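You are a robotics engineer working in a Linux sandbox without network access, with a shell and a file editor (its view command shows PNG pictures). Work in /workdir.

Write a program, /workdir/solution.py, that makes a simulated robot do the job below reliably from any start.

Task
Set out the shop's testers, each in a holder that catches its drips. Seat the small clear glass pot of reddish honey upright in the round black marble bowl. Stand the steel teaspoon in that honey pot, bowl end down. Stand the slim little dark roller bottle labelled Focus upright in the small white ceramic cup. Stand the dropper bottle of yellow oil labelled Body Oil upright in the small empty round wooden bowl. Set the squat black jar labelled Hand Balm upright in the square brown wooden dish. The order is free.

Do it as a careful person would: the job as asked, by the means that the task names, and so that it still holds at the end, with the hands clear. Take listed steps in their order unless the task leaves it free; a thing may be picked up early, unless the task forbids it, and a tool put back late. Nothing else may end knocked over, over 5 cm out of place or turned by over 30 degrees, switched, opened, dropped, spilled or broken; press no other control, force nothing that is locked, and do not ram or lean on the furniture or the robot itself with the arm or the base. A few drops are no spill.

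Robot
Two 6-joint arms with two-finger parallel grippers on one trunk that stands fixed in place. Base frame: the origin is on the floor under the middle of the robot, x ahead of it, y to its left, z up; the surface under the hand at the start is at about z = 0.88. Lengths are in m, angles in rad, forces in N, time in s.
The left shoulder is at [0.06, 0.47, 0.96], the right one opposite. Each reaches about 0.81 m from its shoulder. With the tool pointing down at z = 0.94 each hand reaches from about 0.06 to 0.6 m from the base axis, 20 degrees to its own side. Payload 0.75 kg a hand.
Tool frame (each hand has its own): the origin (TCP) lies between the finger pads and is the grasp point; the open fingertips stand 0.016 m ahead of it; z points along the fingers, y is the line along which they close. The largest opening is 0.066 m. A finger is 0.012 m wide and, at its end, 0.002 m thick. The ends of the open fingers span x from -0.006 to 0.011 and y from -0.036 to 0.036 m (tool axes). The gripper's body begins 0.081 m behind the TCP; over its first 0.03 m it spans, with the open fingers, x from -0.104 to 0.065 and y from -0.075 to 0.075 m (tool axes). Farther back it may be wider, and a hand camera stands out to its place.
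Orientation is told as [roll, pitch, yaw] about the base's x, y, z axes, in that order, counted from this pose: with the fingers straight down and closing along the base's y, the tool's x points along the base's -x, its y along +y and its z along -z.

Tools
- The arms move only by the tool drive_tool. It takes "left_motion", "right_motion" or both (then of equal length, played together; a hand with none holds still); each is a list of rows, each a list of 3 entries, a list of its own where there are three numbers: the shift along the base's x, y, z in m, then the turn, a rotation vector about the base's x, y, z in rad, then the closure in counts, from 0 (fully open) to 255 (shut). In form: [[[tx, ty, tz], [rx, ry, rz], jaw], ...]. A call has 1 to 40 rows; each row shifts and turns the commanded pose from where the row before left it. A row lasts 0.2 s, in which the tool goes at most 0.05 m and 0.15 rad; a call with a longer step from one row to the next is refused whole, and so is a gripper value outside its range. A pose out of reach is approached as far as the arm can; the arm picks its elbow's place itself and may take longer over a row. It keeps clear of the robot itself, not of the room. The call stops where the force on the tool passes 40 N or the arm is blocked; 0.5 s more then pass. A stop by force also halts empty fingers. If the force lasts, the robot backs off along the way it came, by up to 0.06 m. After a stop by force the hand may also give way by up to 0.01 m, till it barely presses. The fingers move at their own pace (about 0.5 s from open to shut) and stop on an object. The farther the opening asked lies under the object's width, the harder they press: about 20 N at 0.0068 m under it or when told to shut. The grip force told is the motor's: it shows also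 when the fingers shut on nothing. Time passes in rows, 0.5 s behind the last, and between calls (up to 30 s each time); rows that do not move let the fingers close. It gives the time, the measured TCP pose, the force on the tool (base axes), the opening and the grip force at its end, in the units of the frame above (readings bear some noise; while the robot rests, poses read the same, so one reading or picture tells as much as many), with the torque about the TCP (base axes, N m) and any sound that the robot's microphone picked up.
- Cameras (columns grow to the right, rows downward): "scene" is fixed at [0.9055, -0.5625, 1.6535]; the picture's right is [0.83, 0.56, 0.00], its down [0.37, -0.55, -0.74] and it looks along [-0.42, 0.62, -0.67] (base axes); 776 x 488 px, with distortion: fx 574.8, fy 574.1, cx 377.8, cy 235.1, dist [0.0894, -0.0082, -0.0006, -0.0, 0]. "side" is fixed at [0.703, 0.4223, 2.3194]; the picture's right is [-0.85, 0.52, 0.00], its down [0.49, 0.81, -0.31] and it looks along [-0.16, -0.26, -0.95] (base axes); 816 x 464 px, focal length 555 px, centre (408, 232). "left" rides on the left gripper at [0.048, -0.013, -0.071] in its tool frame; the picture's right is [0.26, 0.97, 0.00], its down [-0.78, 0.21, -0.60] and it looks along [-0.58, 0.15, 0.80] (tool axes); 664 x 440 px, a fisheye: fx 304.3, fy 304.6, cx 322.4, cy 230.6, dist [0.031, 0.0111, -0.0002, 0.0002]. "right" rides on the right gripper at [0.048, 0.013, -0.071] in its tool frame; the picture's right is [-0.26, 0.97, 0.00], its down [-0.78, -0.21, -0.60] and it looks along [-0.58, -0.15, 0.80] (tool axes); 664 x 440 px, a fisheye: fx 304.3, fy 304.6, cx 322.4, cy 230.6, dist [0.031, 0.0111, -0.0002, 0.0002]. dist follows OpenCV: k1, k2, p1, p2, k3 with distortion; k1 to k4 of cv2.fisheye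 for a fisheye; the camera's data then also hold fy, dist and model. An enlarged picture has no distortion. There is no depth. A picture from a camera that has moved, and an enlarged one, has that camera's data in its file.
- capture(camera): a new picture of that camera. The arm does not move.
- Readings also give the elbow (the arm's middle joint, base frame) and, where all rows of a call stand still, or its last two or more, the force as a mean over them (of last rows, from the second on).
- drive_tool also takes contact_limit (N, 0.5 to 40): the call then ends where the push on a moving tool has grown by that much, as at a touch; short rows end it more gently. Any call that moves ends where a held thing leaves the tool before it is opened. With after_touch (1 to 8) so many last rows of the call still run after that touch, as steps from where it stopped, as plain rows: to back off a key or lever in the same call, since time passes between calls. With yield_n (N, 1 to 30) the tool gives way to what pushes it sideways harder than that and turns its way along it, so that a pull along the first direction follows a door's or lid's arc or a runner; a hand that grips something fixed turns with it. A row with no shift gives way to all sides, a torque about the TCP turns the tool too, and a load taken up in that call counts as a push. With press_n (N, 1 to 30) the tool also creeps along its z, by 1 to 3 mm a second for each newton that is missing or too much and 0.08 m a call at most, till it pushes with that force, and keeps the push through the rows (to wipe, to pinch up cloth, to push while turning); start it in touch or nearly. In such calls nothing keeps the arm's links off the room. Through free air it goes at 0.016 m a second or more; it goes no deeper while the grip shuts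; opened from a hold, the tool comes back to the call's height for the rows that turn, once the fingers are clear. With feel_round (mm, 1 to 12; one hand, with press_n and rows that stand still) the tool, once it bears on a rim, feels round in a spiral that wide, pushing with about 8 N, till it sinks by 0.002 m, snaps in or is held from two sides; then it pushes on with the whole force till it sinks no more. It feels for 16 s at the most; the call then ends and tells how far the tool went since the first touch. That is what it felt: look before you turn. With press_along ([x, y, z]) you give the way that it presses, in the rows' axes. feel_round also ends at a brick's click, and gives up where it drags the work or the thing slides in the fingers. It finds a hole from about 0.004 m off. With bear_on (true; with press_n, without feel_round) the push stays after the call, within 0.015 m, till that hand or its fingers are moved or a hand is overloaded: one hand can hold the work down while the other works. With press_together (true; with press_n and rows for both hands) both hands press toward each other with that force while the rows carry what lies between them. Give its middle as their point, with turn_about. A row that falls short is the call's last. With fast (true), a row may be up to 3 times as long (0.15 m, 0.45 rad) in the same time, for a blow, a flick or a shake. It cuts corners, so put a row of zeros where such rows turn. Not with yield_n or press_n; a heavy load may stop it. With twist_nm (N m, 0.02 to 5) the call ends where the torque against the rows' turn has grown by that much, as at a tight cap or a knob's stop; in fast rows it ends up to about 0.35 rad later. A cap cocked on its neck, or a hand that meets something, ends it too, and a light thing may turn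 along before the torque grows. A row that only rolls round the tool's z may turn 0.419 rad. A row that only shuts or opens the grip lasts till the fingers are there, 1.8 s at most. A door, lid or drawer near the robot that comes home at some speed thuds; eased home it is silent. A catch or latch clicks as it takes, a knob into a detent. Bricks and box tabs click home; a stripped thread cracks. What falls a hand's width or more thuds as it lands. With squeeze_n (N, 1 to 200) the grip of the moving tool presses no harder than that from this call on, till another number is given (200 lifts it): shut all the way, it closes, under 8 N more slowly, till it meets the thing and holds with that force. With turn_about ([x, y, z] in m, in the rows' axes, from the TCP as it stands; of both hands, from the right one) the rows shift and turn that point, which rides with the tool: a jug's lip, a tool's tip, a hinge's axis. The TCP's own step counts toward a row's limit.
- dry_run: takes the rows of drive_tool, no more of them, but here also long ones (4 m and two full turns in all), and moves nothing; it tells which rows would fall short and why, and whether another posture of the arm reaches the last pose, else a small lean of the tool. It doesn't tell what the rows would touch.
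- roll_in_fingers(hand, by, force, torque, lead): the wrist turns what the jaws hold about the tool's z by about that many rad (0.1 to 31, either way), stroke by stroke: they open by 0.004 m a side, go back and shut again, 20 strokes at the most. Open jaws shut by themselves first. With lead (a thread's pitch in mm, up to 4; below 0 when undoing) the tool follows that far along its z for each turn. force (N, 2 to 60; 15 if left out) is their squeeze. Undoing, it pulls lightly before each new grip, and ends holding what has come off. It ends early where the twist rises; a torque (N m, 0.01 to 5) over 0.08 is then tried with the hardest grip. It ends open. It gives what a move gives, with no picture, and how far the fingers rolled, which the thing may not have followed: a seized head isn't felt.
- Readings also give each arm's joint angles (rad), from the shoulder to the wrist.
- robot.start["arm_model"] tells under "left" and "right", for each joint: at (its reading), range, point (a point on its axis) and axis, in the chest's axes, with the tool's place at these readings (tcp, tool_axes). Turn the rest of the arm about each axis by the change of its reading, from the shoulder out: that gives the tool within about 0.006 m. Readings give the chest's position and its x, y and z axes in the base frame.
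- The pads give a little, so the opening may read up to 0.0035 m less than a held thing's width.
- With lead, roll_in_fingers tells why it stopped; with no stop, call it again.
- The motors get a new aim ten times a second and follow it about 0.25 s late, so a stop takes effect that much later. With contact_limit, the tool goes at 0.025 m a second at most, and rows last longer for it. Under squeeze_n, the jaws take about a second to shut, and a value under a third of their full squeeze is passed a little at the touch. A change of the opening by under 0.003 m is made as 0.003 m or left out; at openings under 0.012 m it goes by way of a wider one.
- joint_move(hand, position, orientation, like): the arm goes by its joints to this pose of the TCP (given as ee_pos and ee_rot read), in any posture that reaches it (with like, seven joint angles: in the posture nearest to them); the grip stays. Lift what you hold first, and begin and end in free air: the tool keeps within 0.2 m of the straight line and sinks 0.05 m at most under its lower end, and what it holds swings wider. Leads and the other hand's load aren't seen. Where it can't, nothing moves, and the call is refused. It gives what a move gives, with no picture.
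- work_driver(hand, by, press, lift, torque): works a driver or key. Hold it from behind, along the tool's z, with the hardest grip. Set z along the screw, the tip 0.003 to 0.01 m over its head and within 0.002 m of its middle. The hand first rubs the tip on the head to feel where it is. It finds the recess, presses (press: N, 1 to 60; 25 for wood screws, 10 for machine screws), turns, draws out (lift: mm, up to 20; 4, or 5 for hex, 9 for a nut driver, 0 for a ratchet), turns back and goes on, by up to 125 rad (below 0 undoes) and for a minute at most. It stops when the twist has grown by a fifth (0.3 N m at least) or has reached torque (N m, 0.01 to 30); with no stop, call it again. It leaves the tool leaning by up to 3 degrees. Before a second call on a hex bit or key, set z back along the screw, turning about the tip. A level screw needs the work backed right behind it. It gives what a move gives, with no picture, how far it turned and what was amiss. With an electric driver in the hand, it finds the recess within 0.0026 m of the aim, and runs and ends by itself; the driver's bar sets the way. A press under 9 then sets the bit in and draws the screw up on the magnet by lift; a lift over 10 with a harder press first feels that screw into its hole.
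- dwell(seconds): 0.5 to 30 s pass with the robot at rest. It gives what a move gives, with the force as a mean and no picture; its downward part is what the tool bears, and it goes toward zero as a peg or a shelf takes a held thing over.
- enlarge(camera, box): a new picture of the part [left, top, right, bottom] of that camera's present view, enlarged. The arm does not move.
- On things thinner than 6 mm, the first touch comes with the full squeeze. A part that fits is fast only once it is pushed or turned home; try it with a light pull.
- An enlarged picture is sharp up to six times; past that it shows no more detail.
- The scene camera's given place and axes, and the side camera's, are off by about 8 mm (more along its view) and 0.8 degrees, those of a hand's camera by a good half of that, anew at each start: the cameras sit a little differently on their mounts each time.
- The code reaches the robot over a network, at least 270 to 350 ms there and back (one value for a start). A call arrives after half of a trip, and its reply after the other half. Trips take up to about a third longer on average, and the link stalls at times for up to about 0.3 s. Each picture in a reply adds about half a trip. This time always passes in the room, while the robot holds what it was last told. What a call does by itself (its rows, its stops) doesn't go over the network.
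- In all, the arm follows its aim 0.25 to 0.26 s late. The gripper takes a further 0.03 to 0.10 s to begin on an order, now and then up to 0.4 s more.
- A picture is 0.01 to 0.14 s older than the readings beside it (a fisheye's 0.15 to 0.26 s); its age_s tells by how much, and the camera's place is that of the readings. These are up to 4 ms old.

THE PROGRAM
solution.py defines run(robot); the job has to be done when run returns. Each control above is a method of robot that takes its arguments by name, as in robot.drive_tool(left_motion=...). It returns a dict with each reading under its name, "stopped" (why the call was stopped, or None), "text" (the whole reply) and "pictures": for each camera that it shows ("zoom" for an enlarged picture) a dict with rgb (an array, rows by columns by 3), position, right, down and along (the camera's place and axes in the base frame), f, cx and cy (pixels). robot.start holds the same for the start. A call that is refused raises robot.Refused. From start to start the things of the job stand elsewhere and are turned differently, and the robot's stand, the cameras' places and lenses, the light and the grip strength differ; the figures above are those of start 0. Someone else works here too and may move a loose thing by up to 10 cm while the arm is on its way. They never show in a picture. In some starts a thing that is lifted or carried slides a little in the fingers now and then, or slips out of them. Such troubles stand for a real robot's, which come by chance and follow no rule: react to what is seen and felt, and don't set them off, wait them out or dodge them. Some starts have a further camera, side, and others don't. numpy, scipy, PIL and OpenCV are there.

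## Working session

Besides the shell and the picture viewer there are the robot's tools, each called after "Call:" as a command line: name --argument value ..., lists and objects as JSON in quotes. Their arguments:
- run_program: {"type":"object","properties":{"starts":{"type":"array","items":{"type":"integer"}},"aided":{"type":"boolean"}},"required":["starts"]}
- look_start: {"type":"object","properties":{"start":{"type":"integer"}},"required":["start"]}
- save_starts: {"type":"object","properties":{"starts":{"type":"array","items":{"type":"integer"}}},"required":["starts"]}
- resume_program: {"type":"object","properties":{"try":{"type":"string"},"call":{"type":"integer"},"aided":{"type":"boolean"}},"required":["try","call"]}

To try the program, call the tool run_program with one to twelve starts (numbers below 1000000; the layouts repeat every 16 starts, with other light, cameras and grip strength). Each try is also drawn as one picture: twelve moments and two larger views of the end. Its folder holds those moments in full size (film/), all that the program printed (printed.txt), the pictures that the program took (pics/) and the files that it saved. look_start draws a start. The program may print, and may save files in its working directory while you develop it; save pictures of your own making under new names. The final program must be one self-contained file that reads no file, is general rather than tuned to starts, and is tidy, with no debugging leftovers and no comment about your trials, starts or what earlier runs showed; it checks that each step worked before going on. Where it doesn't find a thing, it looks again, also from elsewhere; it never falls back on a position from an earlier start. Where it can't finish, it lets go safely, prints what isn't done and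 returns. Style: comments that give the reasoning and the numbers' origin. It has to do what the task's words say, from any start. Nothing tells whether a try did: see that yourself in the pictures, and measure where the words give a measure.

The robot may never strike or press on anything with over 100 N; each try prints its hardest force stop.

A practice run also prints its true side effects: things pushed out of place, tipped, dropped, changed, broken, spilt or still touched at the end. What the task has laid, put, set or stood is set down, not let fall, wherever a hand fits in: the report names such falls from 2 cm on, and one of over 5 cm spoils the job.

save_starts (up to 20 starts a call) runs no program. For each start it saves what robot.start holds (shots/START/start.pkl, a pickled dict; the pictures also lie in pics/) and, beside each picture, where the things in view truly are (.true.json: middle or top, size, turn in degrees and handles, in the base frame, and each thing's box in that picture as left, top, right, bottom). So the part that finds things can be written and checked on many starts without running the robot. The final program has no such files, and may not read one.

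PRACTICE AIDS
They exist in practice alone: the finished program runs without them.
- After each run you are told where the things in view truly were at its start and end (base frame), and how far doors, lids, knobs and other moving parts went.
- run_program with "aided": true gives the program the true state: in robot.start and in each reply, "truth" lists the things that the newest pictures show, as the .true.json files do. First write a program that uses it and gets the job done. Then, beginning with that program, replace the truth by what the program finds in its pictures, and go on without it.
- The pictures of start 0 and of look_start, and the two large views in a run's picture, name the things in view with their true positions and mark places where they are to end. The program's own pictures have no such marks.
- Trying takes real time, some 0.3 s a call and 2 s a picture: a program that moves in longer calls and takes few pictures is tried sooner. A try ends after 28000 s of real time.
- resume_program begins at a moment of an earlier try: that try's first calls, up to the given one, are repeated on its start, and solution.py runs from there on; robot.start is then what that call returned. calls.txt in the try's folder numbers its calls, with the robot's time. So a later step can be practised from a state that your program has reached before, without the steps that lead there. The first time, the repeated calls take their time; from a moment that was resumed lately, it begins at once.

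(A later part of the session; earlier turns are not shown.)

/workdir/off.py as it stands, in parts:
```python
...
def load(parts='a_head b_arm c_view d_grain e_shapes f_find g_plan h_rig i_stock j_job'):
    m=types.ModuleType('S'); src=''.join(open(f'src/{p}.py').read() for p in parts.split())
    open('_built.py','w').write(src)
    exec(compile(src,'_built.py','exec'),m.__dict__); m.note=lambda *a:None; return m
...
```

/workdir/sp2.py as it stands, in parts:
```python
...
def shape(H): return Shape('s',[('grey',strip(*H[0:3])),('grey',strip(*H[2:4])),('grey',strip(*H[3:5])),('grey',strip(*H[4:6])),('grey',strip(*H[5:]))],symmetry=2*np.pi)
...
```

```bash
cd /workdir && cat src/c_view.py src/d_grain.py; cat lg.py sh2.py sh3.py sh.py sm.py
```

```text
# ---------------------------------------------------------------------------------------------
# Pictures
# ---------------------------------------------------------------------------------------------

USUAL_WOOD = (4.75, 0.24, 0.30)           # the table's tone, for pictures that show none of it


def given_pose(picture):
    axes = np.array([picture["right"], picture["down"], picture["along"]]).T
    return pose(Rotation.from_matrix(axes).as_matrix(), picture["position"])


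class View:
    """A picture, the best known pose of its camera, and the pieces of the robot before it."""

    def __init__(self, picture, camera, robot_pieces=()):
        self.picture = picture
        self.rgb = picture["rgb"]
        self.camera = camera
        self.size = np.array(self.rgb.shape[1::-1])
        self.robot = [Solid(points) for points in robot_pieces]

    def pixels(self, local):
        """Pixel places of points given in the camera's own axes."""
        lens = self.picture
        x, y, z = local[..., 0], local[..., 1], local[..., 2]
        if lens.get("model") == "fisheye":
            radius = np.hypot(x, y) + 1e-9
            angle = np.arctan2(radius, z)
            scale = angle * np.polyval([*lens["dist"][3::-1], 1], angle**2) / radius
        else:
            # The fixed cameras' tangential terms stay under a pixel and are left out.
            scale = 1 / np.maximum(z, 1e-3)
            if "dist" in lens:
                square = np.minimum((x * x + y * y) * scale**2, 2)
                scale = scale * (1 + square * (lens["dist"][0] + square * lens["dist"][1]))
        return np.stack([lens["f"] * scale * x + lens["cx"],
                         lens.get("fy", lens["f"]) * scale * y + lens["cy"]], -1)

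    def project(self, points):
        return self.pixels(apply(inverse(self.camera), points))

    def sample(self, image, points):
        return lookup(image, self.project(points)[None])[0]

    @cached_property
    def framed(self):
        """1 where the picture shows anything; a fisheye's corners are black from 62 degrees on."""
        mask = np.ones(self.rgb.shape[:2], np.float32)
        if self.picture.get("model") == "fisheye":
            rows, columns = np.indices(mask.shape)
            off_axis = np.hypot(columns - self.picture["cx"], rows - self.picture["cy"])
            mask[off_axis > 62 * DEG * self.picture["f"]] = 0
        return mask

    def without(self, bodies):
        """1 where the picture shows anything but the robot and these convex bodies."""
        mask = self.framed.copy()
        for points in [*(piece.points for piece in self.robot), *bodies]:
            pixels = np.clip(self.project(points), -5000, 5000).astype(np.int32)
            cv2.fillConvexPoly(mask, cv2.convexHull(pixels), 0)
        return mask

    @cached_property
    def tone(self):
        """Log brightness, redness and yellowness; the offset calms the noise of dark pixels."""
        red, green, blue = cv2.split(np.log(blur(self.rgb.astype(np.float32), 0.7) + 12))
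        return np.dstack([(red + green + blue) / 3, red - green, green - blue])

    @cached_property
    def wood(self):
        """Mask of the pixels that are coloured like the table under any of the usual lights."""
        bright, red, yellow = cv2.split(self.tone)
        return ((red > 0.045) & (red < 0.5) & (red < 1.6 * yellow + 0.03) & (yellow < 0.7)
                & (bright > np.log(42)))

    @cached_property
    def colours(self):
        """Maps, 0 to 1, of the things' colours, which are judged against the wood's own."""
        wood = np.median(self.tone[self.wood], 0) if self.wood.mean() > 0.02 else USUAL_WOOD
        bright, red, yellow = cv2.split(self.tone - np.float32(wood))
        dark, grey = ramp(bright, -0.6, -0.9), ramp(red + yellow, -0.12, -0.28)
        honey = ramp(red, 0.15, 0.3)
        # Shade and sheen change the wood's redness by 0.62 of its yellowness; brown is redder.
        brown = ramp(red - 0.62 * yellow, 0.025, 0.07) * ramp(bright, 0, -0.25) * (1 - honey)
        return {"black": np.maximum(dark, grey * ramp(bright, 0.2, -0.2)),
                "white": grey * ramp(bright, -0.4, 0), "grey": np.maximum(dark, grey),
                "honey": honey, "brown": brown,
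                "table": (1 - dark) * (1 - honey) * ramp(red + yellow, -0.24, -0.12)}

    @cached_property
    def edges(self):
        """Edge strength by doubled direction, (cos, sin), blurred widely and narrowly.

        It is taken against its surroundings, so that faint glass counts beside black plastic.
        """
        fields = []
        for sigma in (2.2, 0.7):
            image = blur(self.tone, sigma) * np.float32([1, 2, 2])
            dx, dy = (cv2.Sobel(image, -1, *order, scale=(sigma + 0.5) / 8)
                      for order in ((1, 0), (0, 1)))
            xx, yy, xy = (dx * dx).sum(-1), (dy * dy).sum(-1), (dx * dy).sum(-1)
            strength = np.sqrt(xx + yy) + 1e-4
            scale = 1 / strength / (blur(strength, 2 * sigma + 2) + 0.04)
            fields.append(np.dstack([(xx - yy) * scale, 2 * xy * scale]))
        return fields


# ---------------------------------------------------------------------------------------------
# The table's grain as a map
# ---------------------------------------------------------------------------------------------

MAP_X = np.arange(0.17, 0.78, MM)
MAP_Y = np.arange(-0.62, 0.56, MM)


def map_points(cells):
    return np.c_[MAP_X[0] + cells[:, 0] * MM, MAP_Y[0] + cells[:, 1] * MM,
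                 np.full(len(cells), TABLE_Z)]


def on_table(camera, rays):
    directions = rays @ camera[:3, :3].T
    return camera[:3, 3] + directions * ((TABLE_Z - camera[2, 3]) / directions[:, 2:])


def grain(view, camera):
    """The wood's fine pattern laid flat at 1 mm a cell, and a mask of where it is seen."""
    wood = cv2.morphologyEx(np.uint8(view.wood * view.without([])), cv2.MORPH_CLOSE, np.ones((3, 3)))
    wood = cv2.erode(wood, np.ones((5, 5), np.uint8), borderValue=0)
    shade = blur(np.log(view.rgb[..., :2].mean(-1, dtype=np.float32) + 8), 0.7)

    # The mapping is smooth, so every 4th cell is projected and the rest interpolated.
    xs, ys = MAP_X[0] + (np.arange(0, len(MAP_X), 4) + 1.5) * MM, \
        MAP_Y[0] + (np.arange(0, len(MAP_Y), 4) + 1.5) * MM
    points = grid(xs, ys, [TABLE_Z]).reshape(len(xs), len(ys), 3)
    steep = unit(camera[:3, 3] - points)[..., 2]
    coarse = np.dstack([view.pixels(apply(inverse(camera), points)), steep]).astype(np.float32)
    fine = cv2.resize(coarse, None, fx=4, fy=4)[:len(MAP_X), :len(MAP_Y)]
    flat = lookup(np.dstack([shade, wood.astype(np.float32)]), fine[..., :2])
    # Seen at under 18 degrees the grain is smeared out.
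    mask = ((flat[..., 1] > 0.99) & (fine[..., 2] > np.sin(18 * DEG))).astype(np.float32)

    def mean(image, sigma):
        return blur(image * mask, sigma) / (blur(mask, sigma) + 1e-4)

    # A band of 1 to 3.5 mm drops noise, shadows and sheen; its strength is then evened out.
    band = mean(flat[..., 0], 1) - mean(flat[..., 0], 3.5)
    return band / np.sqrt(mean(band * band, 5) + 0.008**2) * mask, mask


class TableMap:
    """The grain as the fixed cameras see it; any picture of the table can be located on it."""

    def __init__(self, views):
        total = weight = 0
        for view in views:
            pattern, mask = grain(view, view.camera)
            total, weight = total + pattern, weight + mask
        self.pattern = total / np.maximum(weight, 1)
        self.mask = np.minimum(weight, 1)

    def matches(self, view, camera, half, search):
        """Rays of the view's patches (2 * half mm wide) and the map points that they match."""
        pattern, mask = grain(view, camera)
        size = (2 * half + 1,) * 2
        usable = (cv2.blur(mask, size) > 0.7) & (cv2.blur(self.mask, size) > 0.4)
        padded = np.pad(self.pattern, search)
        found = []
        for i, j in grid(*(np.arange(half, n - half, half) for n in mask.shape)):
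            if not usable[i, j]:
                continue
            patch = pattern[i - half:i + half + 1, j - half:j + half + 1]
            window = padded[i - half:i + half + 1 + 2 * search, j - half:j + half + 1 + 2 * search]
            score = cv2.matchTemplate(window, patch, cv2.TM_CCORR) / (np.sum(patch**2) + 1e-6)
            a, b = np.unravel_index(score.argmax(), score.shape)
            if score[a, b] > 0.3 and 0 < a < 2 * search and 0 < b < 2 * search:
                found.append([i, j, i - search + a + summit(score[a - 1:a + 2, b]),
                              j - search + b + summit(score[a, b - 1:b + 2])])
        found = np.reshape(found, (-1, 4))
        return unit(apply(inverse(camera), map_points(found[:, :2]))), map_points(found[:, 2:])

    def locate(self, views, doubt_turn, doubt_shift):
        """Corrects the camera pose that these views share, whose likely errors are given.

        Returns the agreeing rays and map points, or None where too little of the table is seen.
        """
        guess = views[0].camera
        doubt = np.repeat([doubt_turn, doubt_shift], 3)
        change = np.zeros(6)
        passes = [(16, 10, 2 * MM), (12, 4, MM)]      # half patch, search, tolerance
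        if doubt_turn > 0.5 * DEG:
            passes.insert(0, (18, 50, 5 * MM))
        for half, search, tolerance in passes:
            camera = nudged(guess, change)
            rays, points = map(np.vstack, zip(*(self.matches(view, camera, half, search)
                                                for view in views)))
            if len(rays) < 15:
                return None
            if search > 10:
                change[:3], agree = consensus_turn(camera, rays, points)
                rays, points = rays[agree], points[agree]

            def misfit(trial):
                # The grain runs along y, so a patch is placed twice as well in x.
                error = on_table(nudged(guess, trial), rays) - points
                return np.r_[(error[:, :2] / [tolerance / 2, tolerance]).ravel(), trial / doubt]

            change = least_squares(misfit, change, loss="cauchy", x_scale=doubt).x
        camera = nudged(guess, change)
        agree = np.linalg.norm(on_table(camera, rays) - points, axis=1) < MM
        if agree.sum() < max(15, 0.22 * len(agree)):  # by chance, 6 in 100 would agree
            return None
        for view in views:
            view.camera = camera
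        return rays[agree], points[agree]


def summit(three):
    """Where the parabola through three samples peaks, counted from the middle one."""
    return 0.5 * (three[0] - three[2]) / (three[0] - 2 * three[1] + three[2] - 1e-9)


def consensus_turn(camera, rays, points):
    """The turn of the camera that most matches agree with, tried on pairs of them."""
    seen, wanted = rays @ camera[:3, :3].T, unit(points - camera[:3, 3])
    best, most = np.zeros(3), np.zeros(len(rays), bool)
    for pair in np.random.default_rng(0).integers(len(rays), size=(200, 2)):
        u, _, vt = np.linalg.svd(wanted[pair].T @ seen[pair])
        rotation = u @ np.diag([1, 1, np.linalg.det(u @ vt)]) @ vt
        agree = np.linalg.norm(seen @ rotation.T - wanted, axis=1) < 1.1 * DEG
        if agree.sum() > most.sum():
            best, most = Rotation.from_matrix(rotation).as_rotvec(), agree
    return best, most


# Outline of the end of an open finger as its own camera sees it: up the outer edge, across the
# tip and back down the inner edge (tool frame, mm; fitted to pictures at several openings).
FINGER_OUTLINE = np.array([[15.9, 48.6, -20], [8.7, 33, 16], [-1.6, 32.8, 16],
                           [-13.6, 35.9, -20]]) * MM


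def finger_edges(arm, views):
    """Points of the open fingers' outline, with their pixel places and normals in the views.

    The fingers stay put in the picture while the background changes, so the views are pooled.
    """
    points, tangents = [], []
    for side in (1, -1):
        corners = FINGER_OUTLINE * [1, side, 1]
        for a, b, count in zip(corners, corners[1:], (10, 4, 10)):
            points.append(np.linspace(a, b, count + 2)[1:-1])
            tangents.append(np.tile(side * unit(b - a), (count, 1)))
    points, tangents = np.vstack(points), np.vstack(tangents)
    lens, to_camera = views[0], inverse(arm.given_mount)
    along = unit(lens.pixels(apply(to_camera, points + MM * tangents))
                 - lens.pixels(apply(to_camera, points)))
    outward = along[:, ::-1] * [-1, 1]
    # The fingers are dark grey; the background is brown or bright in most of the views.
    background = np.mean([np.clip(np.maximum((rgb[..., 0] - rgb[..., 2] - 8) / 20,
                                             (rgb[..., 1] - 90) / 40), 0, 1)
                          for rgb in (blur(v.rgb.astype(np.float32), 1) for v in views)], 0)
    steps = np.arange(-11, 12) * MM                   # over three times the mount's usual error
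    trials = lens.pixels(apply(to_camera, points - grid(steps, steps, steps)[:, None]))
    contrast = lookup(background, trials + 2.5 * outward) - lookup(background, trials - 2.5 * outward)
    rough = trials[contrast.sum(1).argmax()]
    red = blur(np.mean([v.rgb[..., 0] for v in views], 0).astype(np.float32), 0.7)
    across = rough[:, None] + np.arange(-4, 4.1, 0.25)[:, None] * outward[:, None]
    rise = lookup(red, across + 0.7 * outward[:, None]) - lookup(red, across - 0.7 * outward[:, None])
    return points, across[np.arange(len(points)), rise.argmax(1)], outward


def fit_calibration(arms, scene, shots):
    """Fits joint offsets, camera mounts and the table's height; returns the scene camera's pose.

    Each shot is (arm, view, rays, map points).  A map point is really a ray of the scene camera,
    so that camera's pose is fitted too.  The priors are the errors that the description gives.
    """
    arm_doubt = np.r_[[1.5 * DEG] * 6, [0.3 * DEG] * 3, [3 * MM] * 3, [MM] * 3]
    doubt = np.r_[[0.6 * DEG] * 3, [7 * MM] * 3, 3 * MM, arm_doubt, arm_doubt]
    sights = []
    for arm, view, rays, points in shots:
        some = np.linspace(0, len(rays) - 1, min(len(rays), 80)).astype(int)
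        joints = arm.joints(given_pose(view.picture) @ inverse(arm.given_mount))
        sights.append((arm, joints, rays[some], unit(apply(inverse(scene), points[some]))))
    fingers = []
    for arm in arms:
        views = [view for owner, view, _, _ in shots if owner is arm]
        fingers.append((arm, views[0], *finger_edges(arm, views)))

    def adopt(values):
        for arm, own in zip(arms, values[7:].reshape(2, -1)):
            arm.offsets = own[:6]
            arm.mount = nudged(arm.given_mount, own[6:12])
            arm.trim = pose(place=own[12:] + [0, 0, values[6]])
        return nudged(scene, values[:6])

    def misfit(values):
        fixed = adopt(values)
        errors = [values / doubt]
        # Matches in one picture share their errors, so each counts as if it were 2 mm off.
        for arm, joints, rays, scene_rays in sights:
            camera = arm.trim @ arm.chain(joints + arm.offsets)[2] @ arm.mount
            gap = on_table(camera, rays) - on_table(fixed, scene_rays)
            errors.append(gap[:, :2].ravel() / (2 * MM))
        for arm, lens, points, pixels, normals in fingers:
            gap = lens.pixels(apply(inverse(arm.mount), points)) - pixels
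            errors.append(np.sum(gap * normals, 1) / 0.7)
        return np.concatenate(errors)

    rough = least_squares(misfit, np.zeros(len(doubt)), x_scale=doubt).x
    return adopt(least_squares(misfit, rough, x_scale=doubt, loss="soft_l1", f_scale=2).x)


import pickle,sys,numpy as np
np.set_printoptions(precision=1,suppress=True,linewidth=200)
start,calls,notes=pickle.load(open(f'runs/{sys.argv[1]}/log.pkl','rb'))
kinds=sys.argv[2].split(',') if len(sys.argv)>2 else None
lo,hi=(int(sys.argv[3]),int(sys.argv[4])) if len(sys.argv)>3 else (0,1e9)
for n in notes:
    i,k=n[:2]
    if not lo<=i<=hi or (kinds and k not in kinds and kinds!=['all']): continue
    if k=='drive':
        r=calls[i-1][2]; e=n[4]-n[3]
        print(i,'drv',n[2][0],len(calls[i-1][1][n[2]+'_motion']),(n[3][:3]*1e3).round(0),'err',e[:3]*1e3,np.degrees(e[3:]),'F',np.array(r[n[2]+'_force']).round(0))
    elif k=='trim': print(i,k,n[2],n[3]*1e3)
    elif k=='follow': print(i,k,n[2],*[f'{x:.2f}' for x in n[3:5]],n[5]*1e3 if len(n)>5 else '')
    elif k=='in hand': print(i,k,n[2],f'{n[3]*1e3:.1f} q{n[4]:.2f}',n[5]*1e3,f'{np.degrees(n[6]):.1f}')
    elif k=='sink': print(i,k,f'{n[2]*1e3:.1f} {n[3]*1e3:.1f}')
    elif k=='search': print(i,k,n[2],[m for m,p in sorted(n[3],key=lambda e:-e[0])][:3])
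    elif k=='searched': print(i,k,n[2],f'{n[3]:.2f}',n[4] is not None and n[4][:3,3]*1e3)
    elif k=='plan': print(i,k,n[2],f'{n[3]:.1f}',n[4],n[5] is not None and (n[5][:3]*1e3,np.degrees(n[5][3:])))
    elif k=='find': print(i,k,n[2],n[3],n[4],n[5] is not None and n[5][:3,3]*1e3)
    elif k=='held scores': print(i,k,[round(float(x),2) for x in n[2]])
    elif k in('look','calibration'): pass
    else: print(i,*n[1:])
from sh import *
# run name:call ...  (draws the refit pose)
LL=looks(sys.argv[1]); ims=[]
for a in sys.argv[2:]:
    name,c=a.split(':'); L=min(LL,key=lambda L:abs(L[0]-int(c))); V=views(L); T=things(L[2])
    F=Finder(SHAPES[name],V,[t for k,t in T.items() if k!=name]); g=F.fit_resting(T[name].frame,6*MM)
    print(a,F.quality(T[name].frame).round(2),F.quality(g).round(2),[ (round(float(Finder(SHAPES[name],[v],F.others).share_seen(g)),2),round(float(Finder(SHAPES[name],[v],F.others).quality(T[name].frame)),2),round(float(Finder(SHAPES[name],[v],F.others).quality(g)),2)) for v in V])
    row=[crop(S,v,SHAPES[name],T[name].frame,size=260,pad=1.5) for v in V]
    ims.append(np.hstack((row+[np.zeros_like(row[0])]*3)[:3]))
cv2.imwrite('v/sh.png',np.vstack(ims)[...,::-1])
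from sh import *
# run call: all views with all outlines
LL=looks(sys.argv[1]); L=min(LL,key=lambda L:abs(L[0]-int(sys.argv[2]))); V=views(L); T=things(L[2]); ims=[]
for v in V[:6]:
    im=(255*(v.rgb/255.)**.8).astype(np.uint8).copy()
    for t in T.values():
        p,_=outline(t.shape,t.frame,v)
        for q in v.project(apply(t.frame,p)):
            if np.abs(q).max()<3000: cv2.circle(im,tuple(np.round(q*4).astype(int)),3,(0,255,0),-1,cv2.LINE_AA,2)
    for c in cv2.findContours(np.uint8(v.without([])<.5),cv2.RETR_LIST,cv2.CHAIN_APPROX_SIMPLE)[0]: cv2.polylines(im,[c],True,(0,128,255),1)
    k=min(640/im.shape[1],440/im.shape[0]); im=cv2.resize(im,None,fx=k,fy=k,interpolation=cv2.INTER_AREA); o=np.zeros((440,640,3),np.uint8); o[:im.shape[0],:im.shape[1]]=im[:440,:640]; ims.append(o)
print([v.rgb.shape for v in V])
if len(ims)%2: ims.append(0*ims[0])
cv2.imwrite('v/sh.png',np.vstack([np.hstack(ims[i:i+2]) for i in range(0,len(ims),2)])[...,::-1])
from off import *
S=load(); globals().update({k:v for k,v in S.__dict__.items() if k[0]!='_'})
def looks(run):
    start,calls,notes=pickle.load(open(f'runs/{run}/log.pkl','rb')); out=[]
    for k,n in enumerate(notes):
        if n[1]=='look': out.append((n[0],n[2],n[3],[m for m in notes[k+1:] if m[0]==n[0]]))
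    return out
def views(L): return [View(p,c,r) for p,c,r in L[1]]
def things(frames):
    T={}
    for n,f in frames.items(): T[n]=Thing(n); T[n].frame=f
    return T
if __name__=='__main__':
    # run name call...
    LL=looks(sys.argv[1]); name=sys.argv[2]; ims=[]
    for c in sys.argv[3:]:
        L=min(LL,key=lambda L:abs(L[0]-int(c))); f=L[2][name]
        for m in L[3]:
            if m[1]=='in hand' and m[2]==name: f=m[7]
        row=[crop(S,v,SHAPES[name],f,size=300) for v in views(L)]
        ims.append(np.hstack((row+[np.zeros_like(row[0])]*3)[:3]))
    cv2.imwrite('v/sh.png',np.vstack(ims)[...,::-1])
import pickle,sys,glob,numpy as np
np.set_printoptions(precision=0,suppress=True,linewidth=200)
for d in sorted(glob.glob(f'runs/{sys.argv[1]}*/log.pkl')):
    start,calls,notes=pickle.load(open(d,'rb')); print(d.split('/')[1],'side' in start['pictures'],end=' '); first=True
    for ix,n in enumerate(notes):
        k=n[1]
        if k=='shots': print('shots',n[2],end=' ')
        if k=='plan': first=False; print(f'\n  {n[0]} {n[2][:3]} {str(n[4])[0]}',end='')
        if k=='gripped': print(f' {n[3]*1e3:.1f}',end='')
        if k=='in hand':
            s=np.linalg.norm(n[5])*1e3; r=np.degrees(n[6]); print(f' q{n[4]*100:.0f}'+(f'(@{n[0]} o{n[3]*1e3:.1f} s{s:.0f} r{r:.0f})' if s>4 or abs(r)>2.5 else ''),end='')
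        if k=='searched': print(f' [{n[0]} moved {n[2]} {n[3]:.2f}]',end='')
        if k=='find': print(f' {n[2][:3]}{n[3][0]*100:.0f}' if first else f' F{n[2][:3]}{n[3]}{"" if n[4] else "LOOSE"}',end='')
        if k=='trouble': print(f' !!{n[0]} {n[2][:90]}',end='')
        if k=='sink' and not (notes[ix+2][1]=='sink'): print(f' sink {n[2]*1e3:.1f}',end='')
    E=np.array([np.abs(n[4]-n[3])[:3] for n in notes if n[1]=='drive' and n[0]>36])*1e3
    print('\n  max err',E.max(0),'trim fails',sum(n[1]=='trim' and not n[2] for n in notes),'max trim',round(max(np.linalg.norm(n[3]) for n in notes if n[1]=='trim')*1e3,1))
```

```bash
cd /workdir && python lg.py 008_start15 drive,sink,find,trouble,plan,gripped,'in hand' 120 200 | cut -c1-150; python - <<'E'
import pickle
start,calls,notes=pickle.load(open('runs/008_start15/log.pkl','rb'))
for i in range(160,186):
    n,k,o=calls[i]
    if n=='drive_tool':
        s=list(k)[0].split('_')[0]
        print(i+1,s,len(k[s+'_motion']),k[s+'_motion'][-1][2],o[s+'_opening'],o[s+'_finger_force'],o['text'][-120:].replace('\n',' ') if 'sound' in o['text'] else '')
    else: print(i+1,n,k)
E
```

```text
121 drv r 5 [ 361. -282.  987.] err [ 1.1 -0.7  3. ] [-0.2  0.4] F [ 2. -2.  7.]
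122 drv r 3 [ 361. -282.  975.] err [0.2 0.9 0.7] [-0.2  0.1] F [ 1. -2.  8.]
126 drv r 3 [ 361. -281.  963.] err [ 0.4 -0.9  0.2] [ 0.1 -0.2] F [-1.  2.  7.]
127 drv r 3 [ 361. -282.  949.] err [-0.1 -0.6  0.2] [ 0.1 -0.1] F [-1.  0.  7.]
131 drv r 3 [ 361. -282.  937.] err [ 1.   0.1 -0.1] [ 0. -0.] F [-1.  1.  8.]
132 drv r 3 [ 361. -282.  924.] err [-0.9 -0.6  0.1] [0.1 0.3] F [1. 1. 8.]
136 drv r 3 [ 360. -282.  911.] err [ 0.8  0.1 -0.7] [-0.1  0.1] F [-3. -2.  4.]
137 drv r 3 [ 361. -282.  899.] err [ 0.4 -0.2  0.5] [-0.1 -0. ] F [1. 1. 8.]
142 gripped jar 0.0451
143 drv r 6 [ 361. -282.  915.] err [-0.6  0.4 -4.1] [-0.1 -1.1] F [  2.   0. -12.]
144 drv r 4 [ 361. -282.  933.] err [-0.1  0.3 -0.7] [-0. -0.] F [  1.   2. -11.]
147 in hand jar 45.1 q0.99 [0. 0. 0.] 0.0
148 drv r 2 [ 361. -282.  933.] err [ 2.1 -1.6  1.1] [-0.   0.1] F [  3.  -0. -10.]
149 drv r 10 [ 380. -333.  949.] err [-0.7  1.4 -1.5] [-0.2 -0.2] F [  1.   4. -12.]
150 drv r 9 [ 399. -384.  949.] err [-1.1 -0.5  1.4] [0.3 0.2] F [-6. -2. -3.]
151 drv r 7 [ 416. -428.  949.] err [ 0.6 -0.5  2.2] [-0.5  0.3] F [-10.  -2.  -2.]
154 in hand jar 45.1 q0.78 [ 0. -0.  0.] 0.0
155 drv r 4 [ 416. -429.  941.] err [0.2 0.6 1.2] [0.4 0.2] F [ 0. -0.  7.]
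156 drv r 3 [ 416. -428.  931.] err [ 0.4  0.1 -0. ] [ 0.2 -0. ] F [ 1. -0.  7.]
157 drv r 3 [ 416. -428.  921.] err [ 0.  -0.4 -0. ] [-0.1  0.1] F [-0.  0.  8.]
160 in hand jar 45.1 q0.91 [ 0. -0.  0.] -0.0
161 drv r 2 [ 416. -428.  914.] err [-0.3 -0.4  0.4] [0.  0.1] F [ 2. -0.  7.]
164 in hand jar 45.1 q0.88 [0. 0. 0.] -0.0
165 drv r 2 [ 416. -428.  913.] err [-0.4 -0.3 -2.2] [-0.1 -0.3] F [-4. -1.  4.]
165 sink 6.5 0.0
166 drv r 2 [ 416. -428.  908.] err [ 0.4 -0.1  0.7] [-0.2 -0.3] F [-3. -0.  5.]
166 sink 5.3 0.7
167 drv r 2 [ 416. -428.  907.] err [1.1 1.  1. ] [0.5 0.2] F [1. 1. 7.]
167 sink 4.2 1.7
168 drv r 2 [ 416. -428.  906.] err [ 0.6 -0.4 -1.3] [-0.3  0.1] F [-2. -1.  3.]
168 sink 0.9 0.3
169 drv r 2 [ 416. -428.  903.] err [ 0.4 -0.1  1.4] [0.3 0.4] F [ 3. -0.  8.]
169 sink 0.3 1.8
170 drv r 2 [ 416. -428.  902.] err [ 0.6 -0.3  2. ] [-0.2  0.4] F [-5. -2.  9.]
170 sink 0.3 3.7
171 drv r 2 [ 416. -428.  902.] err [ 0.8 -0.2  1.9] [-0.2  0.5] F [-0. -2. 15.]
171 sink 0.2 5.7
173 drv r 5 [ 415. -427.  913.] err [-2.3 -0.4 -5.1] [ 0.  -1.2] F [  2.   2. -13.]
174 drv r 4 [ 415. -427.  927.] err [ 0.6 -1.1 -0.2] [-0.1  0.3] F [  2.  -1. -13.]
175 drv r 3 [ 415. -427.  941.] err [-0.4  0.2  0.7] [-0.   0.1] F [  2.  -2. -13.]
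178 find jar [0.19, 0.14] False False
179 drv r 2 [ 415. -426.  958.] err [ 0.6 -0.  -1. ] [ 0.1 -0. ] F [  2.   1. -12.]
180 drv r 10 [ 312. -347. 1005.] err [ 1.5 -0.6  2.4] [-0.4  0.2] F [  4.  -0. -12.]
181 drv r 9 [ 208. -268. 1061.] err [-0.7 -0.6  2.7] [-0.1  0.6] F [ -5.  -9. -12.]
182 drv r 7 [ 120. -200. 1100.] err [3.7 0.2 0.3] [-0.1 -0.2] F [ -1. -11. -10.]
188 find dish [0.0] False False
190 find jar [0.0, 0.0] False False
191 drv l 18 [ 330.  330. 1130.] err [-2.1  2.8 -0.7] [0.2 0.1] F [-12.   4. -13.]
193 drv l 15 [ 360.  100. 1140.] err [-7.9  9.8 -8.6] [-0.2  0.5] F [ 5. -5.  9.]
195 drv l 16 [ 420.   60. 1090.] err [ 0.5 -1.8 -3.1] [ 0.3 -0.7] F [ 15. -19.   8.]
197 drv l 25 [ 450.  200. 1090.] err [ 0.8 -0.9  1.1] [-0.1  0.4] F [ 19. -13.  10.]
199 drv l 30 [ 360.  200. 1080.] err [ 0.9  1.2 -0.7] [ 0.2 -0.5] F [ 13. -11.   6.]
161 right 2 255 0.0451 22.7 
162 capture {'camera': 'right'}
163 enlarge {'camera': 'scene', 'box': [33, 146, 451, 488]}
164 enlarge {'camera': 'side', 'box': [124, 121, 528, 464]}
165 right 2 255 0.0451 22.9 
166 right 2 255 0.0451 23.4 
167 right 2 255 0.0451 23.1 
168 right 2 255 0.0451 22.9 
169 right 2 255 0.0451 22.9 
170 right 2 255 0.0451 23.6 
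171 right 2 255 0.0451 23.3 
172 right 8 0 0.0626 0.1 
173 right 5 0 0.0656 0.0 
174 right 4 0 0.0656 0.0 
175 right 3 0 0.0656 0.1 
176 capture {'camera': 'right'}
177 enlarge {'camera': 'scene', 'box': [63, 278, 267, 468]}
178 enlarge {'camera': 'side', 'box': [138, 317, 295, 462]}
179 right 2 0 0.0656 0.0 
180 right 10 0 0.0656 0.0 
181 right 9 0 0.0655 0.0 
182 right 7 0 0.0654 0.0 
183 enlarge {'camera': 'scene', 'box': [0, 274, 425, 488]}
184 enlarge {'camera': 'scene', 'box': [159, 180, 470, 343]}
185 enlarge {'camera': 'scene', 'box': [256, 119, 498, 223]}
186 enlarge {'camera': 'side', 'box': [105, 253, 424, 464]}
```

```bash
cd /workdir && python - <<'E'
import pickle,cv2,numpy as np
start,calls,notes=pickle.load(open('runs/008_start15/log.pkl','rb'))
ims=[]
for i in (162,163,164,176,177,178):
    n,k,o=calls[i-1]; im=list(o['pictures'].values())[0]['rgb']
    s=min(520/im.shape[1],400/im.shape[0]); im=cv2.resize(im,None,fx=s,fy=s,interpolation=cv2.INTER_AREA); O=np.zeros((400,520,3),np.uint8); O[:im.shape[0],:im.shape[1]]=im[:400,:520]; ims.append(O)
cv2.imwrite('v/sh.png',np.vstack([np.hstack(ims[:3]),np.hstack(ims[3:])])[...,::-1])
E
```

```text
(no output)
```

View /workdir/v/sh.png

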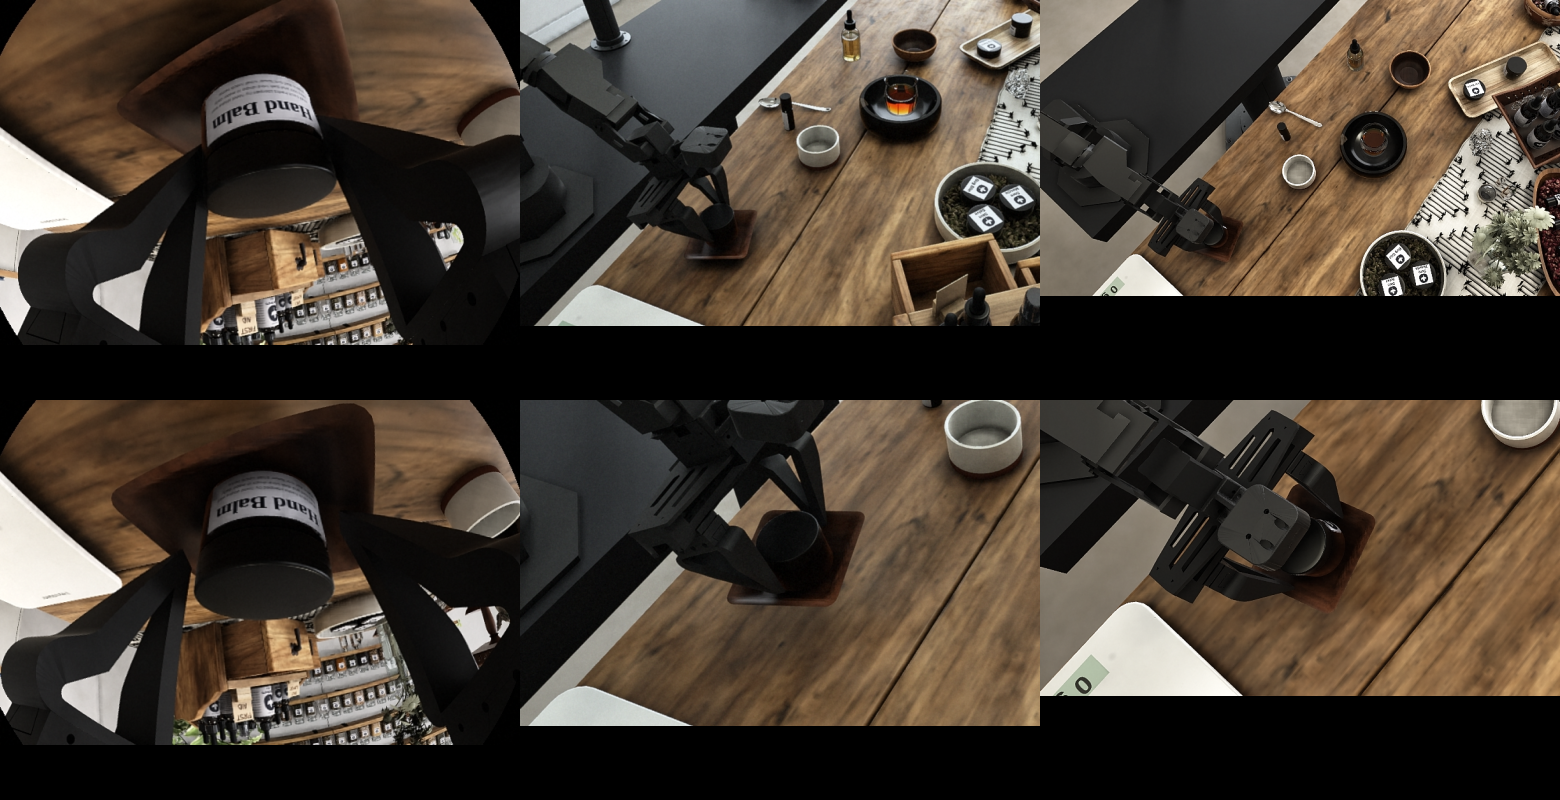

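```bash
cd /workdir && python - <<'E'
import pickle,glob,numpy as np
np.set_printoptions(precision=1,suppress=True,linewidth=200)
for d in sorted(glob.glob('runs/00[78]*/log.pkl')):
    start,calls,notes=pickle.load(open(d,'rb')); out=[]
    name=None
    for ix,n in enumerate(notes):
        if n[1]=='plan': name=n[2]
        if n[1]=='sink' and not (ix+2<len(notes) and notes[ix+2][1]=='sink'):
            i=n[0]; s=list(calls[i-1][1])[0].split('_')[0]
            a,b=calls[i-1][2],calls[i][2]
            out.append(f"{name[:3]} {n[2]*1e3:.1f}/{n[3]*1e3:.1f} {(np.array(b[s+'_ee_pos'])-a[s+'_ee_pos'])*1e3}")
    print(d.split('/')[1],*out,sep='\n   ')
E
python - <<'E'
import json,glob
for f in glob.glob('/workdir/shots/1/pics/*scene*.true.json')+glob.glob('/workdir/shots/1/*scene*.true.json'):
    print(open(f).read()[:2500])
E
```

```text
007_start8
   pot 3.7/10.9 [-0.2  0.1  0.1]
   jar 0.3/4.7 [-4.1 -1.2 -5. ]
   rol -0.6/4.2 [0.1 0.2 0.2]
   dro 1.2/5.2 [ 0.  -0.1  0.2]
   jar 1.0/5.7 [0.  0.3 0.1]
   spo -5.0/4.9 [0.  0.1 0. ]
007_start9
   pot 1.1/4.7 [-1.5  2.5 -3.5]
   jar 0.5/4.2 [0.2 0.3 0.3]
   rol -0.6/5.4 [-0.1  0.1  0. ]
   dro -0.4/5.4 [ 0.1 -0.1  0.2]
   spo -7.7/5.2 [ 0.2  0.2 -0.1]
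008_start11
   pot 0.1/5.9 [ 0.4 -0.3  1.5]
   jar 0.9/5.8 [-0.1  0.   0.2]
   rol -0.6/4.1 [0.4 0.4 0.4]
   dro 0.8/4.7 [ 0.2 -0.5 -4.1]
   spo -2.9/4.1 [-0.5  0.7 -0.1]
008_start12
   pot -0.0/5.3 [-0.3 -0.1  0. ]
   jar -0.3/5.3 [-1.6 -1.5 -3.5]
   dro 0.2/4.7 [-0.2  0.2 -0.5]
   rol 0.8/5.1 [-3.3  1.1 -5.3]
   spo -2.0/5.3 [-1.4  0.3 -4.6]
008_start14
   rol -0.2/5.1 [ 0.  -0.1  0. ]
   dro 0.4/4.6 [-3.9  0.2 -5.1]
   pot 1.6/5.5 [0.1 0.  0.2]
   jar 0.9/5.4 [-0.2  0.   0. ]
   rol -0.8/5.4 [-0.3  0.5  0.2]
   spo -7.6/5.7 [ 0.1 -0.3  0. ]
008_start15
   pot -0.1/5.0 [-5.1 -1.  -4.5]
   jar 0.2/5.7 [-1.6  1.6 -4.9]
   rol 0.8/5.1 [-3.3 -2.1 -5.4]
   dro 0.2/5.6 [ 0.6  0.3 -0.1]
   spo -1.7/4.4 [-0.4 -1.1 -6.4]
008_start16
   rol 1.9/5.9 [-0.2 -0.1  0.1]
   dro 0.4/4.9 [-0.8 -0.8 -1.7]
   pot 1.6/4.3 [-0.2 -0.3  0.1]
   spo -11.6/0.0 [-1.2  0.  -0.5]
   spo 4.3/10.4 [-3.4  1.8 -0.6]
008_start17
   pot 1.3/4.5 [0.1 0.2 0. ]
   jar 0.3/4.7 [-0.5 -2.8 -3.2]
   rol 0.9/4.3 [-1.5  0.1 -2.9]
   dro 1.1/4.4 [0.2 0.  0.1]
   spo -4.9/4.0 [ 0.2 -0.2  0.3]
{"time_s": 0.0, "things": [{"name": "glass honey pot", "centre": [0.413, 0.142, 0.914], "size": [0.062, 0.059, 0.067], "yaw": 8.0, "tilt": 0, "foot_top_z": [0.88, 0.947], "box": [433, 283, 475, 335]}, {"name": "black marble bowl", "top": [0.612, 0.137, 0.899], "size": [0.067, 0.067], "yaw": -161.0}, {"name": "roller bottle", "centre": [0.43, -0.02, 0.909], "size": [0.02, 0.02, 0.058], "yaw": -90.0, "tilt": 0, "foot_top_z": [0.88, 0.938], "box": [455, 231, 469, 251]}, {"name": "cup", "top": [0.574, -0.057, 0.885], "size": [0.047, 0.047], "yaw": 36.0}, {"name": "dropper bottle", "centre": [0.44, 0.23, 0.923], "size": [0.041, 0.041, 0.087], "yaw": -90.0, "tilt": 0, "foot_top_z": [0.88, 0.967], "box": [410, 332, 438, 374]}, {"name":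 "small bowl", "top": [0.56, 0.323, 0.887], "size": [0.046, 0.046], "yaw": -18.0}, {"name": "hand balm jar", "centre": [0.41, -0.13, 0.899], "size": [0.046, 0.045, 0.038], "yaw": -90.0, "tilt": 0, "foot_top_z": [0.88, 0.918], "box": [470, 197, 496, 215]}, {"name": "square wooden dish", "top": [0.424, -0.221, 0.886], "size": [0.043, 0.043], "yaw": -29.0}, {"name": "teaspoon", "centre": [0.367, -0.01, 0.887], "size": [0.14, 0.029, 0.014], "yaw": -87.0, "tilt": 0, "foot_top_z": [0.88, 0.894], "handles": [[0.366, 0.009, 0.887]], "box": [487, 226, 506, 290]}, {"name": "honey pot", "top": [0.413, 0.142, 0.885], "size": [0.038, 0.038], "yaw": 8.0}, {"name": "carved pedestal tray", "centre": [0.911, 0.341, 0.984], "size": [0.299, 0.159, 0.206], "yaw": -120.0, "tilt": 0, "foot_top_z": [0.881, 1.086], "box": [-37, 180, 200, 387]}, {"name": "small black cap", "centre": [0.43, -0.02, 0.94], "size": [0.019, 0.019, 0.027], "yaw": -90.0, "tilt": 0, "foot_top_z": [0.926, 0.953], "box": [457, 216, 471, 234]}, {"name": "salve jar lid", "centre": [0.41, -0.13, 0.915], "size": [0.048, 0.048, 0.012], "yaw": -90.0, "tilt": 0, "foot_top_z": [0.909, 0.921], "box": [471, 183, 498, 205]}, {"name": "dropper cap", "centre": [0.44, 0.23, 0.944], "size": [0.025, 0.025, 0.107], "yaw": -90.0, "tilt": 0, "foot_top_z": [0.891, 0.998], "box": [418, 319, 435, 345]}, {"name": "square wooden dish", "centre": [0.424, -0.221, 0.89], "size": [0.081, 0.081, 0.02], "yaw": -29.0, "tilt": 0, "foot_top_z": [0.88, 0.9], "box": [455, 146, 512, 185]}, {"name": "white ceramic cup", "centre": [0.574, -0.057, 0.9], "size": [0.07, 0.07, 0.04], "yaw": 36.0, "tilt": 0, "foot_top_z": [0.88, 0.92], "box": [370, 187, 408, 229]}]}
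```

```bash
cd /workdir && python lg.py 008_start14 find,search,searched,trouble,plan,follow 0 125 | cut -c1-150; cat runs/008_start14/printed.txt; ls shots | head -50
```

```text
36 search black marble bowl [1.09, 0.22, 0.07]
36 find marble [1.09] False [492.9   6.3 880. ]
36 search white cup [1.21, 0.17, 0.13]
36 find cup [1.21] False [ 405.1 -153.2  880. ]
36 search wooden bowl [0.82, 0.13, 0.02]
36 find wooden [0.82] False [467.7 224.8 880. ]
36 search wooden dish [0.61, 0.06, 0.05]
36 find dish [0.61] False [ 316.8 -332.   880. ]
36 search honey pot [0.63, 0.0, 0.0]
36 find pot [0.63] False [360. -36. 880.]
36 search Hand Balm jar [0.42, 0.41, 0.16]
36 find jar [0.42] False [359.1 -36.  880. ]
36 search Body Oil bottle [0.8, 0.06, 0.03]
36 find dropper [0.8] False [340.  129.7 880. ]
36 search Focus roller [1.06, 0.08, 0.08]
36 find roller [1.06] False [ 329.7 -120.3  880. ]
36 search teaspoon [1.01, 0.22, 0.21]
36 find spoon [1.01] False [267.5 -63.3 880. ]
36 plan pot 7.6 left (array([360., -36., 918.]), array([-59.3,  35. ]))
44 follow marble 1.00 1.18 [0.  0.5 0. ]
44 follow cup 1.00 1.36 [0. 0. 0.]
44 follow wooden 1.00 1.08 [0.3 0.  0. ]
44 follow dish 1.00 0.73 [0. 0. 0.]
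44 search wooden dish [0.59]
44 follow pot* 0.92 0.00 [0.3 0.  0. ]
44 search honey pot [0.0, 0.0, 0.0]
44 follow jar 0.62 0.47 [-1.1 -0.8  0. ]
44 search Hand Balm jar [0.44, 0.1, 0.07]
44 follow dropper 1.00 0.93 [-0.3  0.   0. ]
44 follow roller 1.00 1.13 [0.  0.3 0. ]
44 follow spoon 1.00 1.08 [-0.3  0.2  0. ]
44 trouble the honey pot is not to be seen
54 follow marble* 1.00 1.29 [0.3 0.  0. ]
54 follow cup* 1.00 1.37 [0. 0. 0.]
54 follow wooden* 1.00 1.08 [ 0.5 -0.3  0. ]
54 follow dish* 1.00 0.83 [ 0.3 -0.3  0. ]
54 follow pot 1.00 
54 follow jar* 0.67 0.54 [-0.8  0.   0. ]
54 search Hand Balm jar [0.5, 0.13, 0.08]
54 follow dropper* 1.00 0.95 [0. 0. 0.]
54 follow roller* 1.00 1.18 [-0.3  0.3  0. ]
54 follow spoon* 1.00 1.17 [0.  0.3 0. ]
54 search honey pot [0.0, 0.0, 0.0]
54 find pot [0.0] False False
76 search honey pot [0.0, 0.0, 0.0]
76 find pot [0.0] False False
76 plan jar inf None False
76 trouble there is no way to take the Hand Balm jar
82 follow marble* 1.00 1.29 [0. 0. 0.]
82 follow cup* 1.00 1.36 [0. 0. 0.]
82 follow wooden* 1.00 1.04 [0. 0. 0.]
82 follow dish* 1.00 0.82 [0. 0. 0.]
82 follow pot 1.00 
82 follow jar* 0.75 0.54 [0.  0.3 0. ]
82 search Hand Balm jar [0.5, 0.13, 0.1]
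82 follow dropper* 1.00 0.95 [0. 0. 0.]
82 follow roller* 1.00 1.18 [0. 0. 0.]
82 follow spoon* 1.00 1.18 [0. 0. 0.]
82 search honey pot [0.0, 0.0, 0.0]
82 find pot [0.0] False False
104 search honey pot [0.0, 0.0, 0.0]
104 find pot [0.0] False False
104 plan roller 4.3 right (array([ 329.4, -120. ,  915. ]), array([52.4, 30. ]))
112 follow marble 1.00 1.18 [-0.3  0.   0. ]
112 follow cup 1.00 1.25 [-0.3  0.   0. ]
112 follow wooden 1.00 1.08 [0.  0.3 0. ]
112 follow dish 1.00 0.84 [-0.3  0.3  0. ]
112 follow pot 1.00 
112 follow jar 0.76 0.30 [0.5 0.3 0. ]
112 search Hand Balm jar [0.28, 0.15, 0.13]
112 follow dropper 1.00 0.93 [-0.3  0.3  0. ]
112 follow roller* 1.00 1.09 [0.3 0.  0. ]
112 follow spoon 1.00 1.17 [0. 0. 0.]
118 follow marble 1.00 1.16 [-0.3  0.   0. ]
118 follow cup 1.00 1.24 [-0.3  0.   0. ]
118 follow wooden 1.00 1.06 [0.  0.3 0. ]
118 follow dish 1.00 0.85 [-0.3  0.3  0. ]
118 follow pot 1.00 
118 follow jar 0.76 0.28 [0.3 0.  0. ]
118 search Hand Balm jar [0.25, 0.17, 0.13]
118 follow dropper 1.00 0.92 [0. 0. 0.]
118 follow roller* 1.00 1.11 [ 0.  -0.3  0. ]
118 follow spoon 0.81 1.13 [0.3 0.3 0. ]
123 follow marble 1.00 1.13 [0. 0. 0.]
123 follow cup 1.00 1.28 [-0.3  0.   0. ]
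123 follow wooden 1.00 1.07 [0.  0.3 0. ]
123 follow dish 1.00 0.86 [0.  0.3 0. ]
123 follow pot 1.00 
123 follow jar 0.76 0.29 [0.8 0.  0. ]
123 search Hand Balm jar [0.26, 0.17, 0.16]
123 follow dropper 1.00 0.97 [-0.3  0.   0. ]
123 follow roller* 1.00 1.04 [0.3 0.3 0. ]
123 follow spoon 0.73 1.10 [0.5 0.5 0. ]
Looking again: the honey pot is not to be seen.
Looking again: there is no way to take the Hand Balm jar.
Looking again: this grip cannot set the Focus roller down.
All five testers stand in their holders.
0
1
10
11
12
13
14
15
2
3
4
5
6
7
8
9
```

```bash
cd /workdir && python sh3.py 008_start14 44; python lg.py 008_start14 find,searched,trouble,plan 125 700 | cut -c1-150; python - <<'E'
import json,glob
f=glob.glob('/workdir/shots/14/**/*scene*.true.json',recursive=True)[0]
for t in json.load(open(f))['things']: print(t['name'],t.get('centre'),t.get('yaw'))
E
```

```text
[(440, 664, 3), (487, 776, 3), (464, 816, 3)]
158 searched jar 0.48 [ 404.7 -139.8  880. ]
158 trouble this grip cannot set the Focus roller down
169 searched jar 0.98 [ 309.7 -230.5  880. ]
193 find pot [0.71] False [360.  -35.7 880. ]
195 find roller [0.05, 1.12, 0.08] False [ 330.3 -118.3  880. ]
195 plan dropper 3.8 left (array([340. , 129.7, 920. ]), array([-50.6,  30. ]))
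267 find dropper [1.06] True [467.6 225.  887. ]
267 plan pot 5.3 left (array([360. , -35.7, 918. ]), array([-59.3,  35. ]))
337 find pot [0.76, 0.14] True [491.7   7.5 899. ]
337 plan jar 3.7 right (array([ 310. , -230.5,  899. ]), array([83.7, 30. ]))
409 find jar [1.13] True [ 317.6 -331.8  886. ]
409 plan roller 4.3 right (array([ 330.3, -118.3,  915. ]), array([42.4, 30. ]))
476 find roller [0.89] True [ 405.4 -152.4  885. ]
476 plan spoon 7.0 right (array([270.5, -45.3, 886.5]), array([ 80.3, -10. ]))
567 find spoon [0.21, 0.62] True [500.3  11.7 961.7]
glass honey pot [0.36, -0.036, 0.914] 90.0
black marble bowl None 95.0
roller bottle [0.33, -0.12, 0.909] -90.0
cup None -38.0
dropper bottle [0.34, 0.13, 0.923] -90.0
small bowl None 3.0
hand balm jar [0.31, -0.23, 0.899] -90.0
square wooden dish None -129.0
teaspoon [0.268, -0.064, 0.887] -100.0
honey pot None 90.0
carved pedestal tray [0.811, 0.241, 0.984] -120.0
dropper cap [0.34, 0.13, 0.944] -90.0
salve jar lid [0.31, -0.23, 0.915] -90.0
small black cap [0.33, -0.12, 0.94] -90.0
white ceramic cup [0.405, -0.153, 0.9] -38.0
square wooden dish [0.317, -0.332, 0.89] -129.0
```

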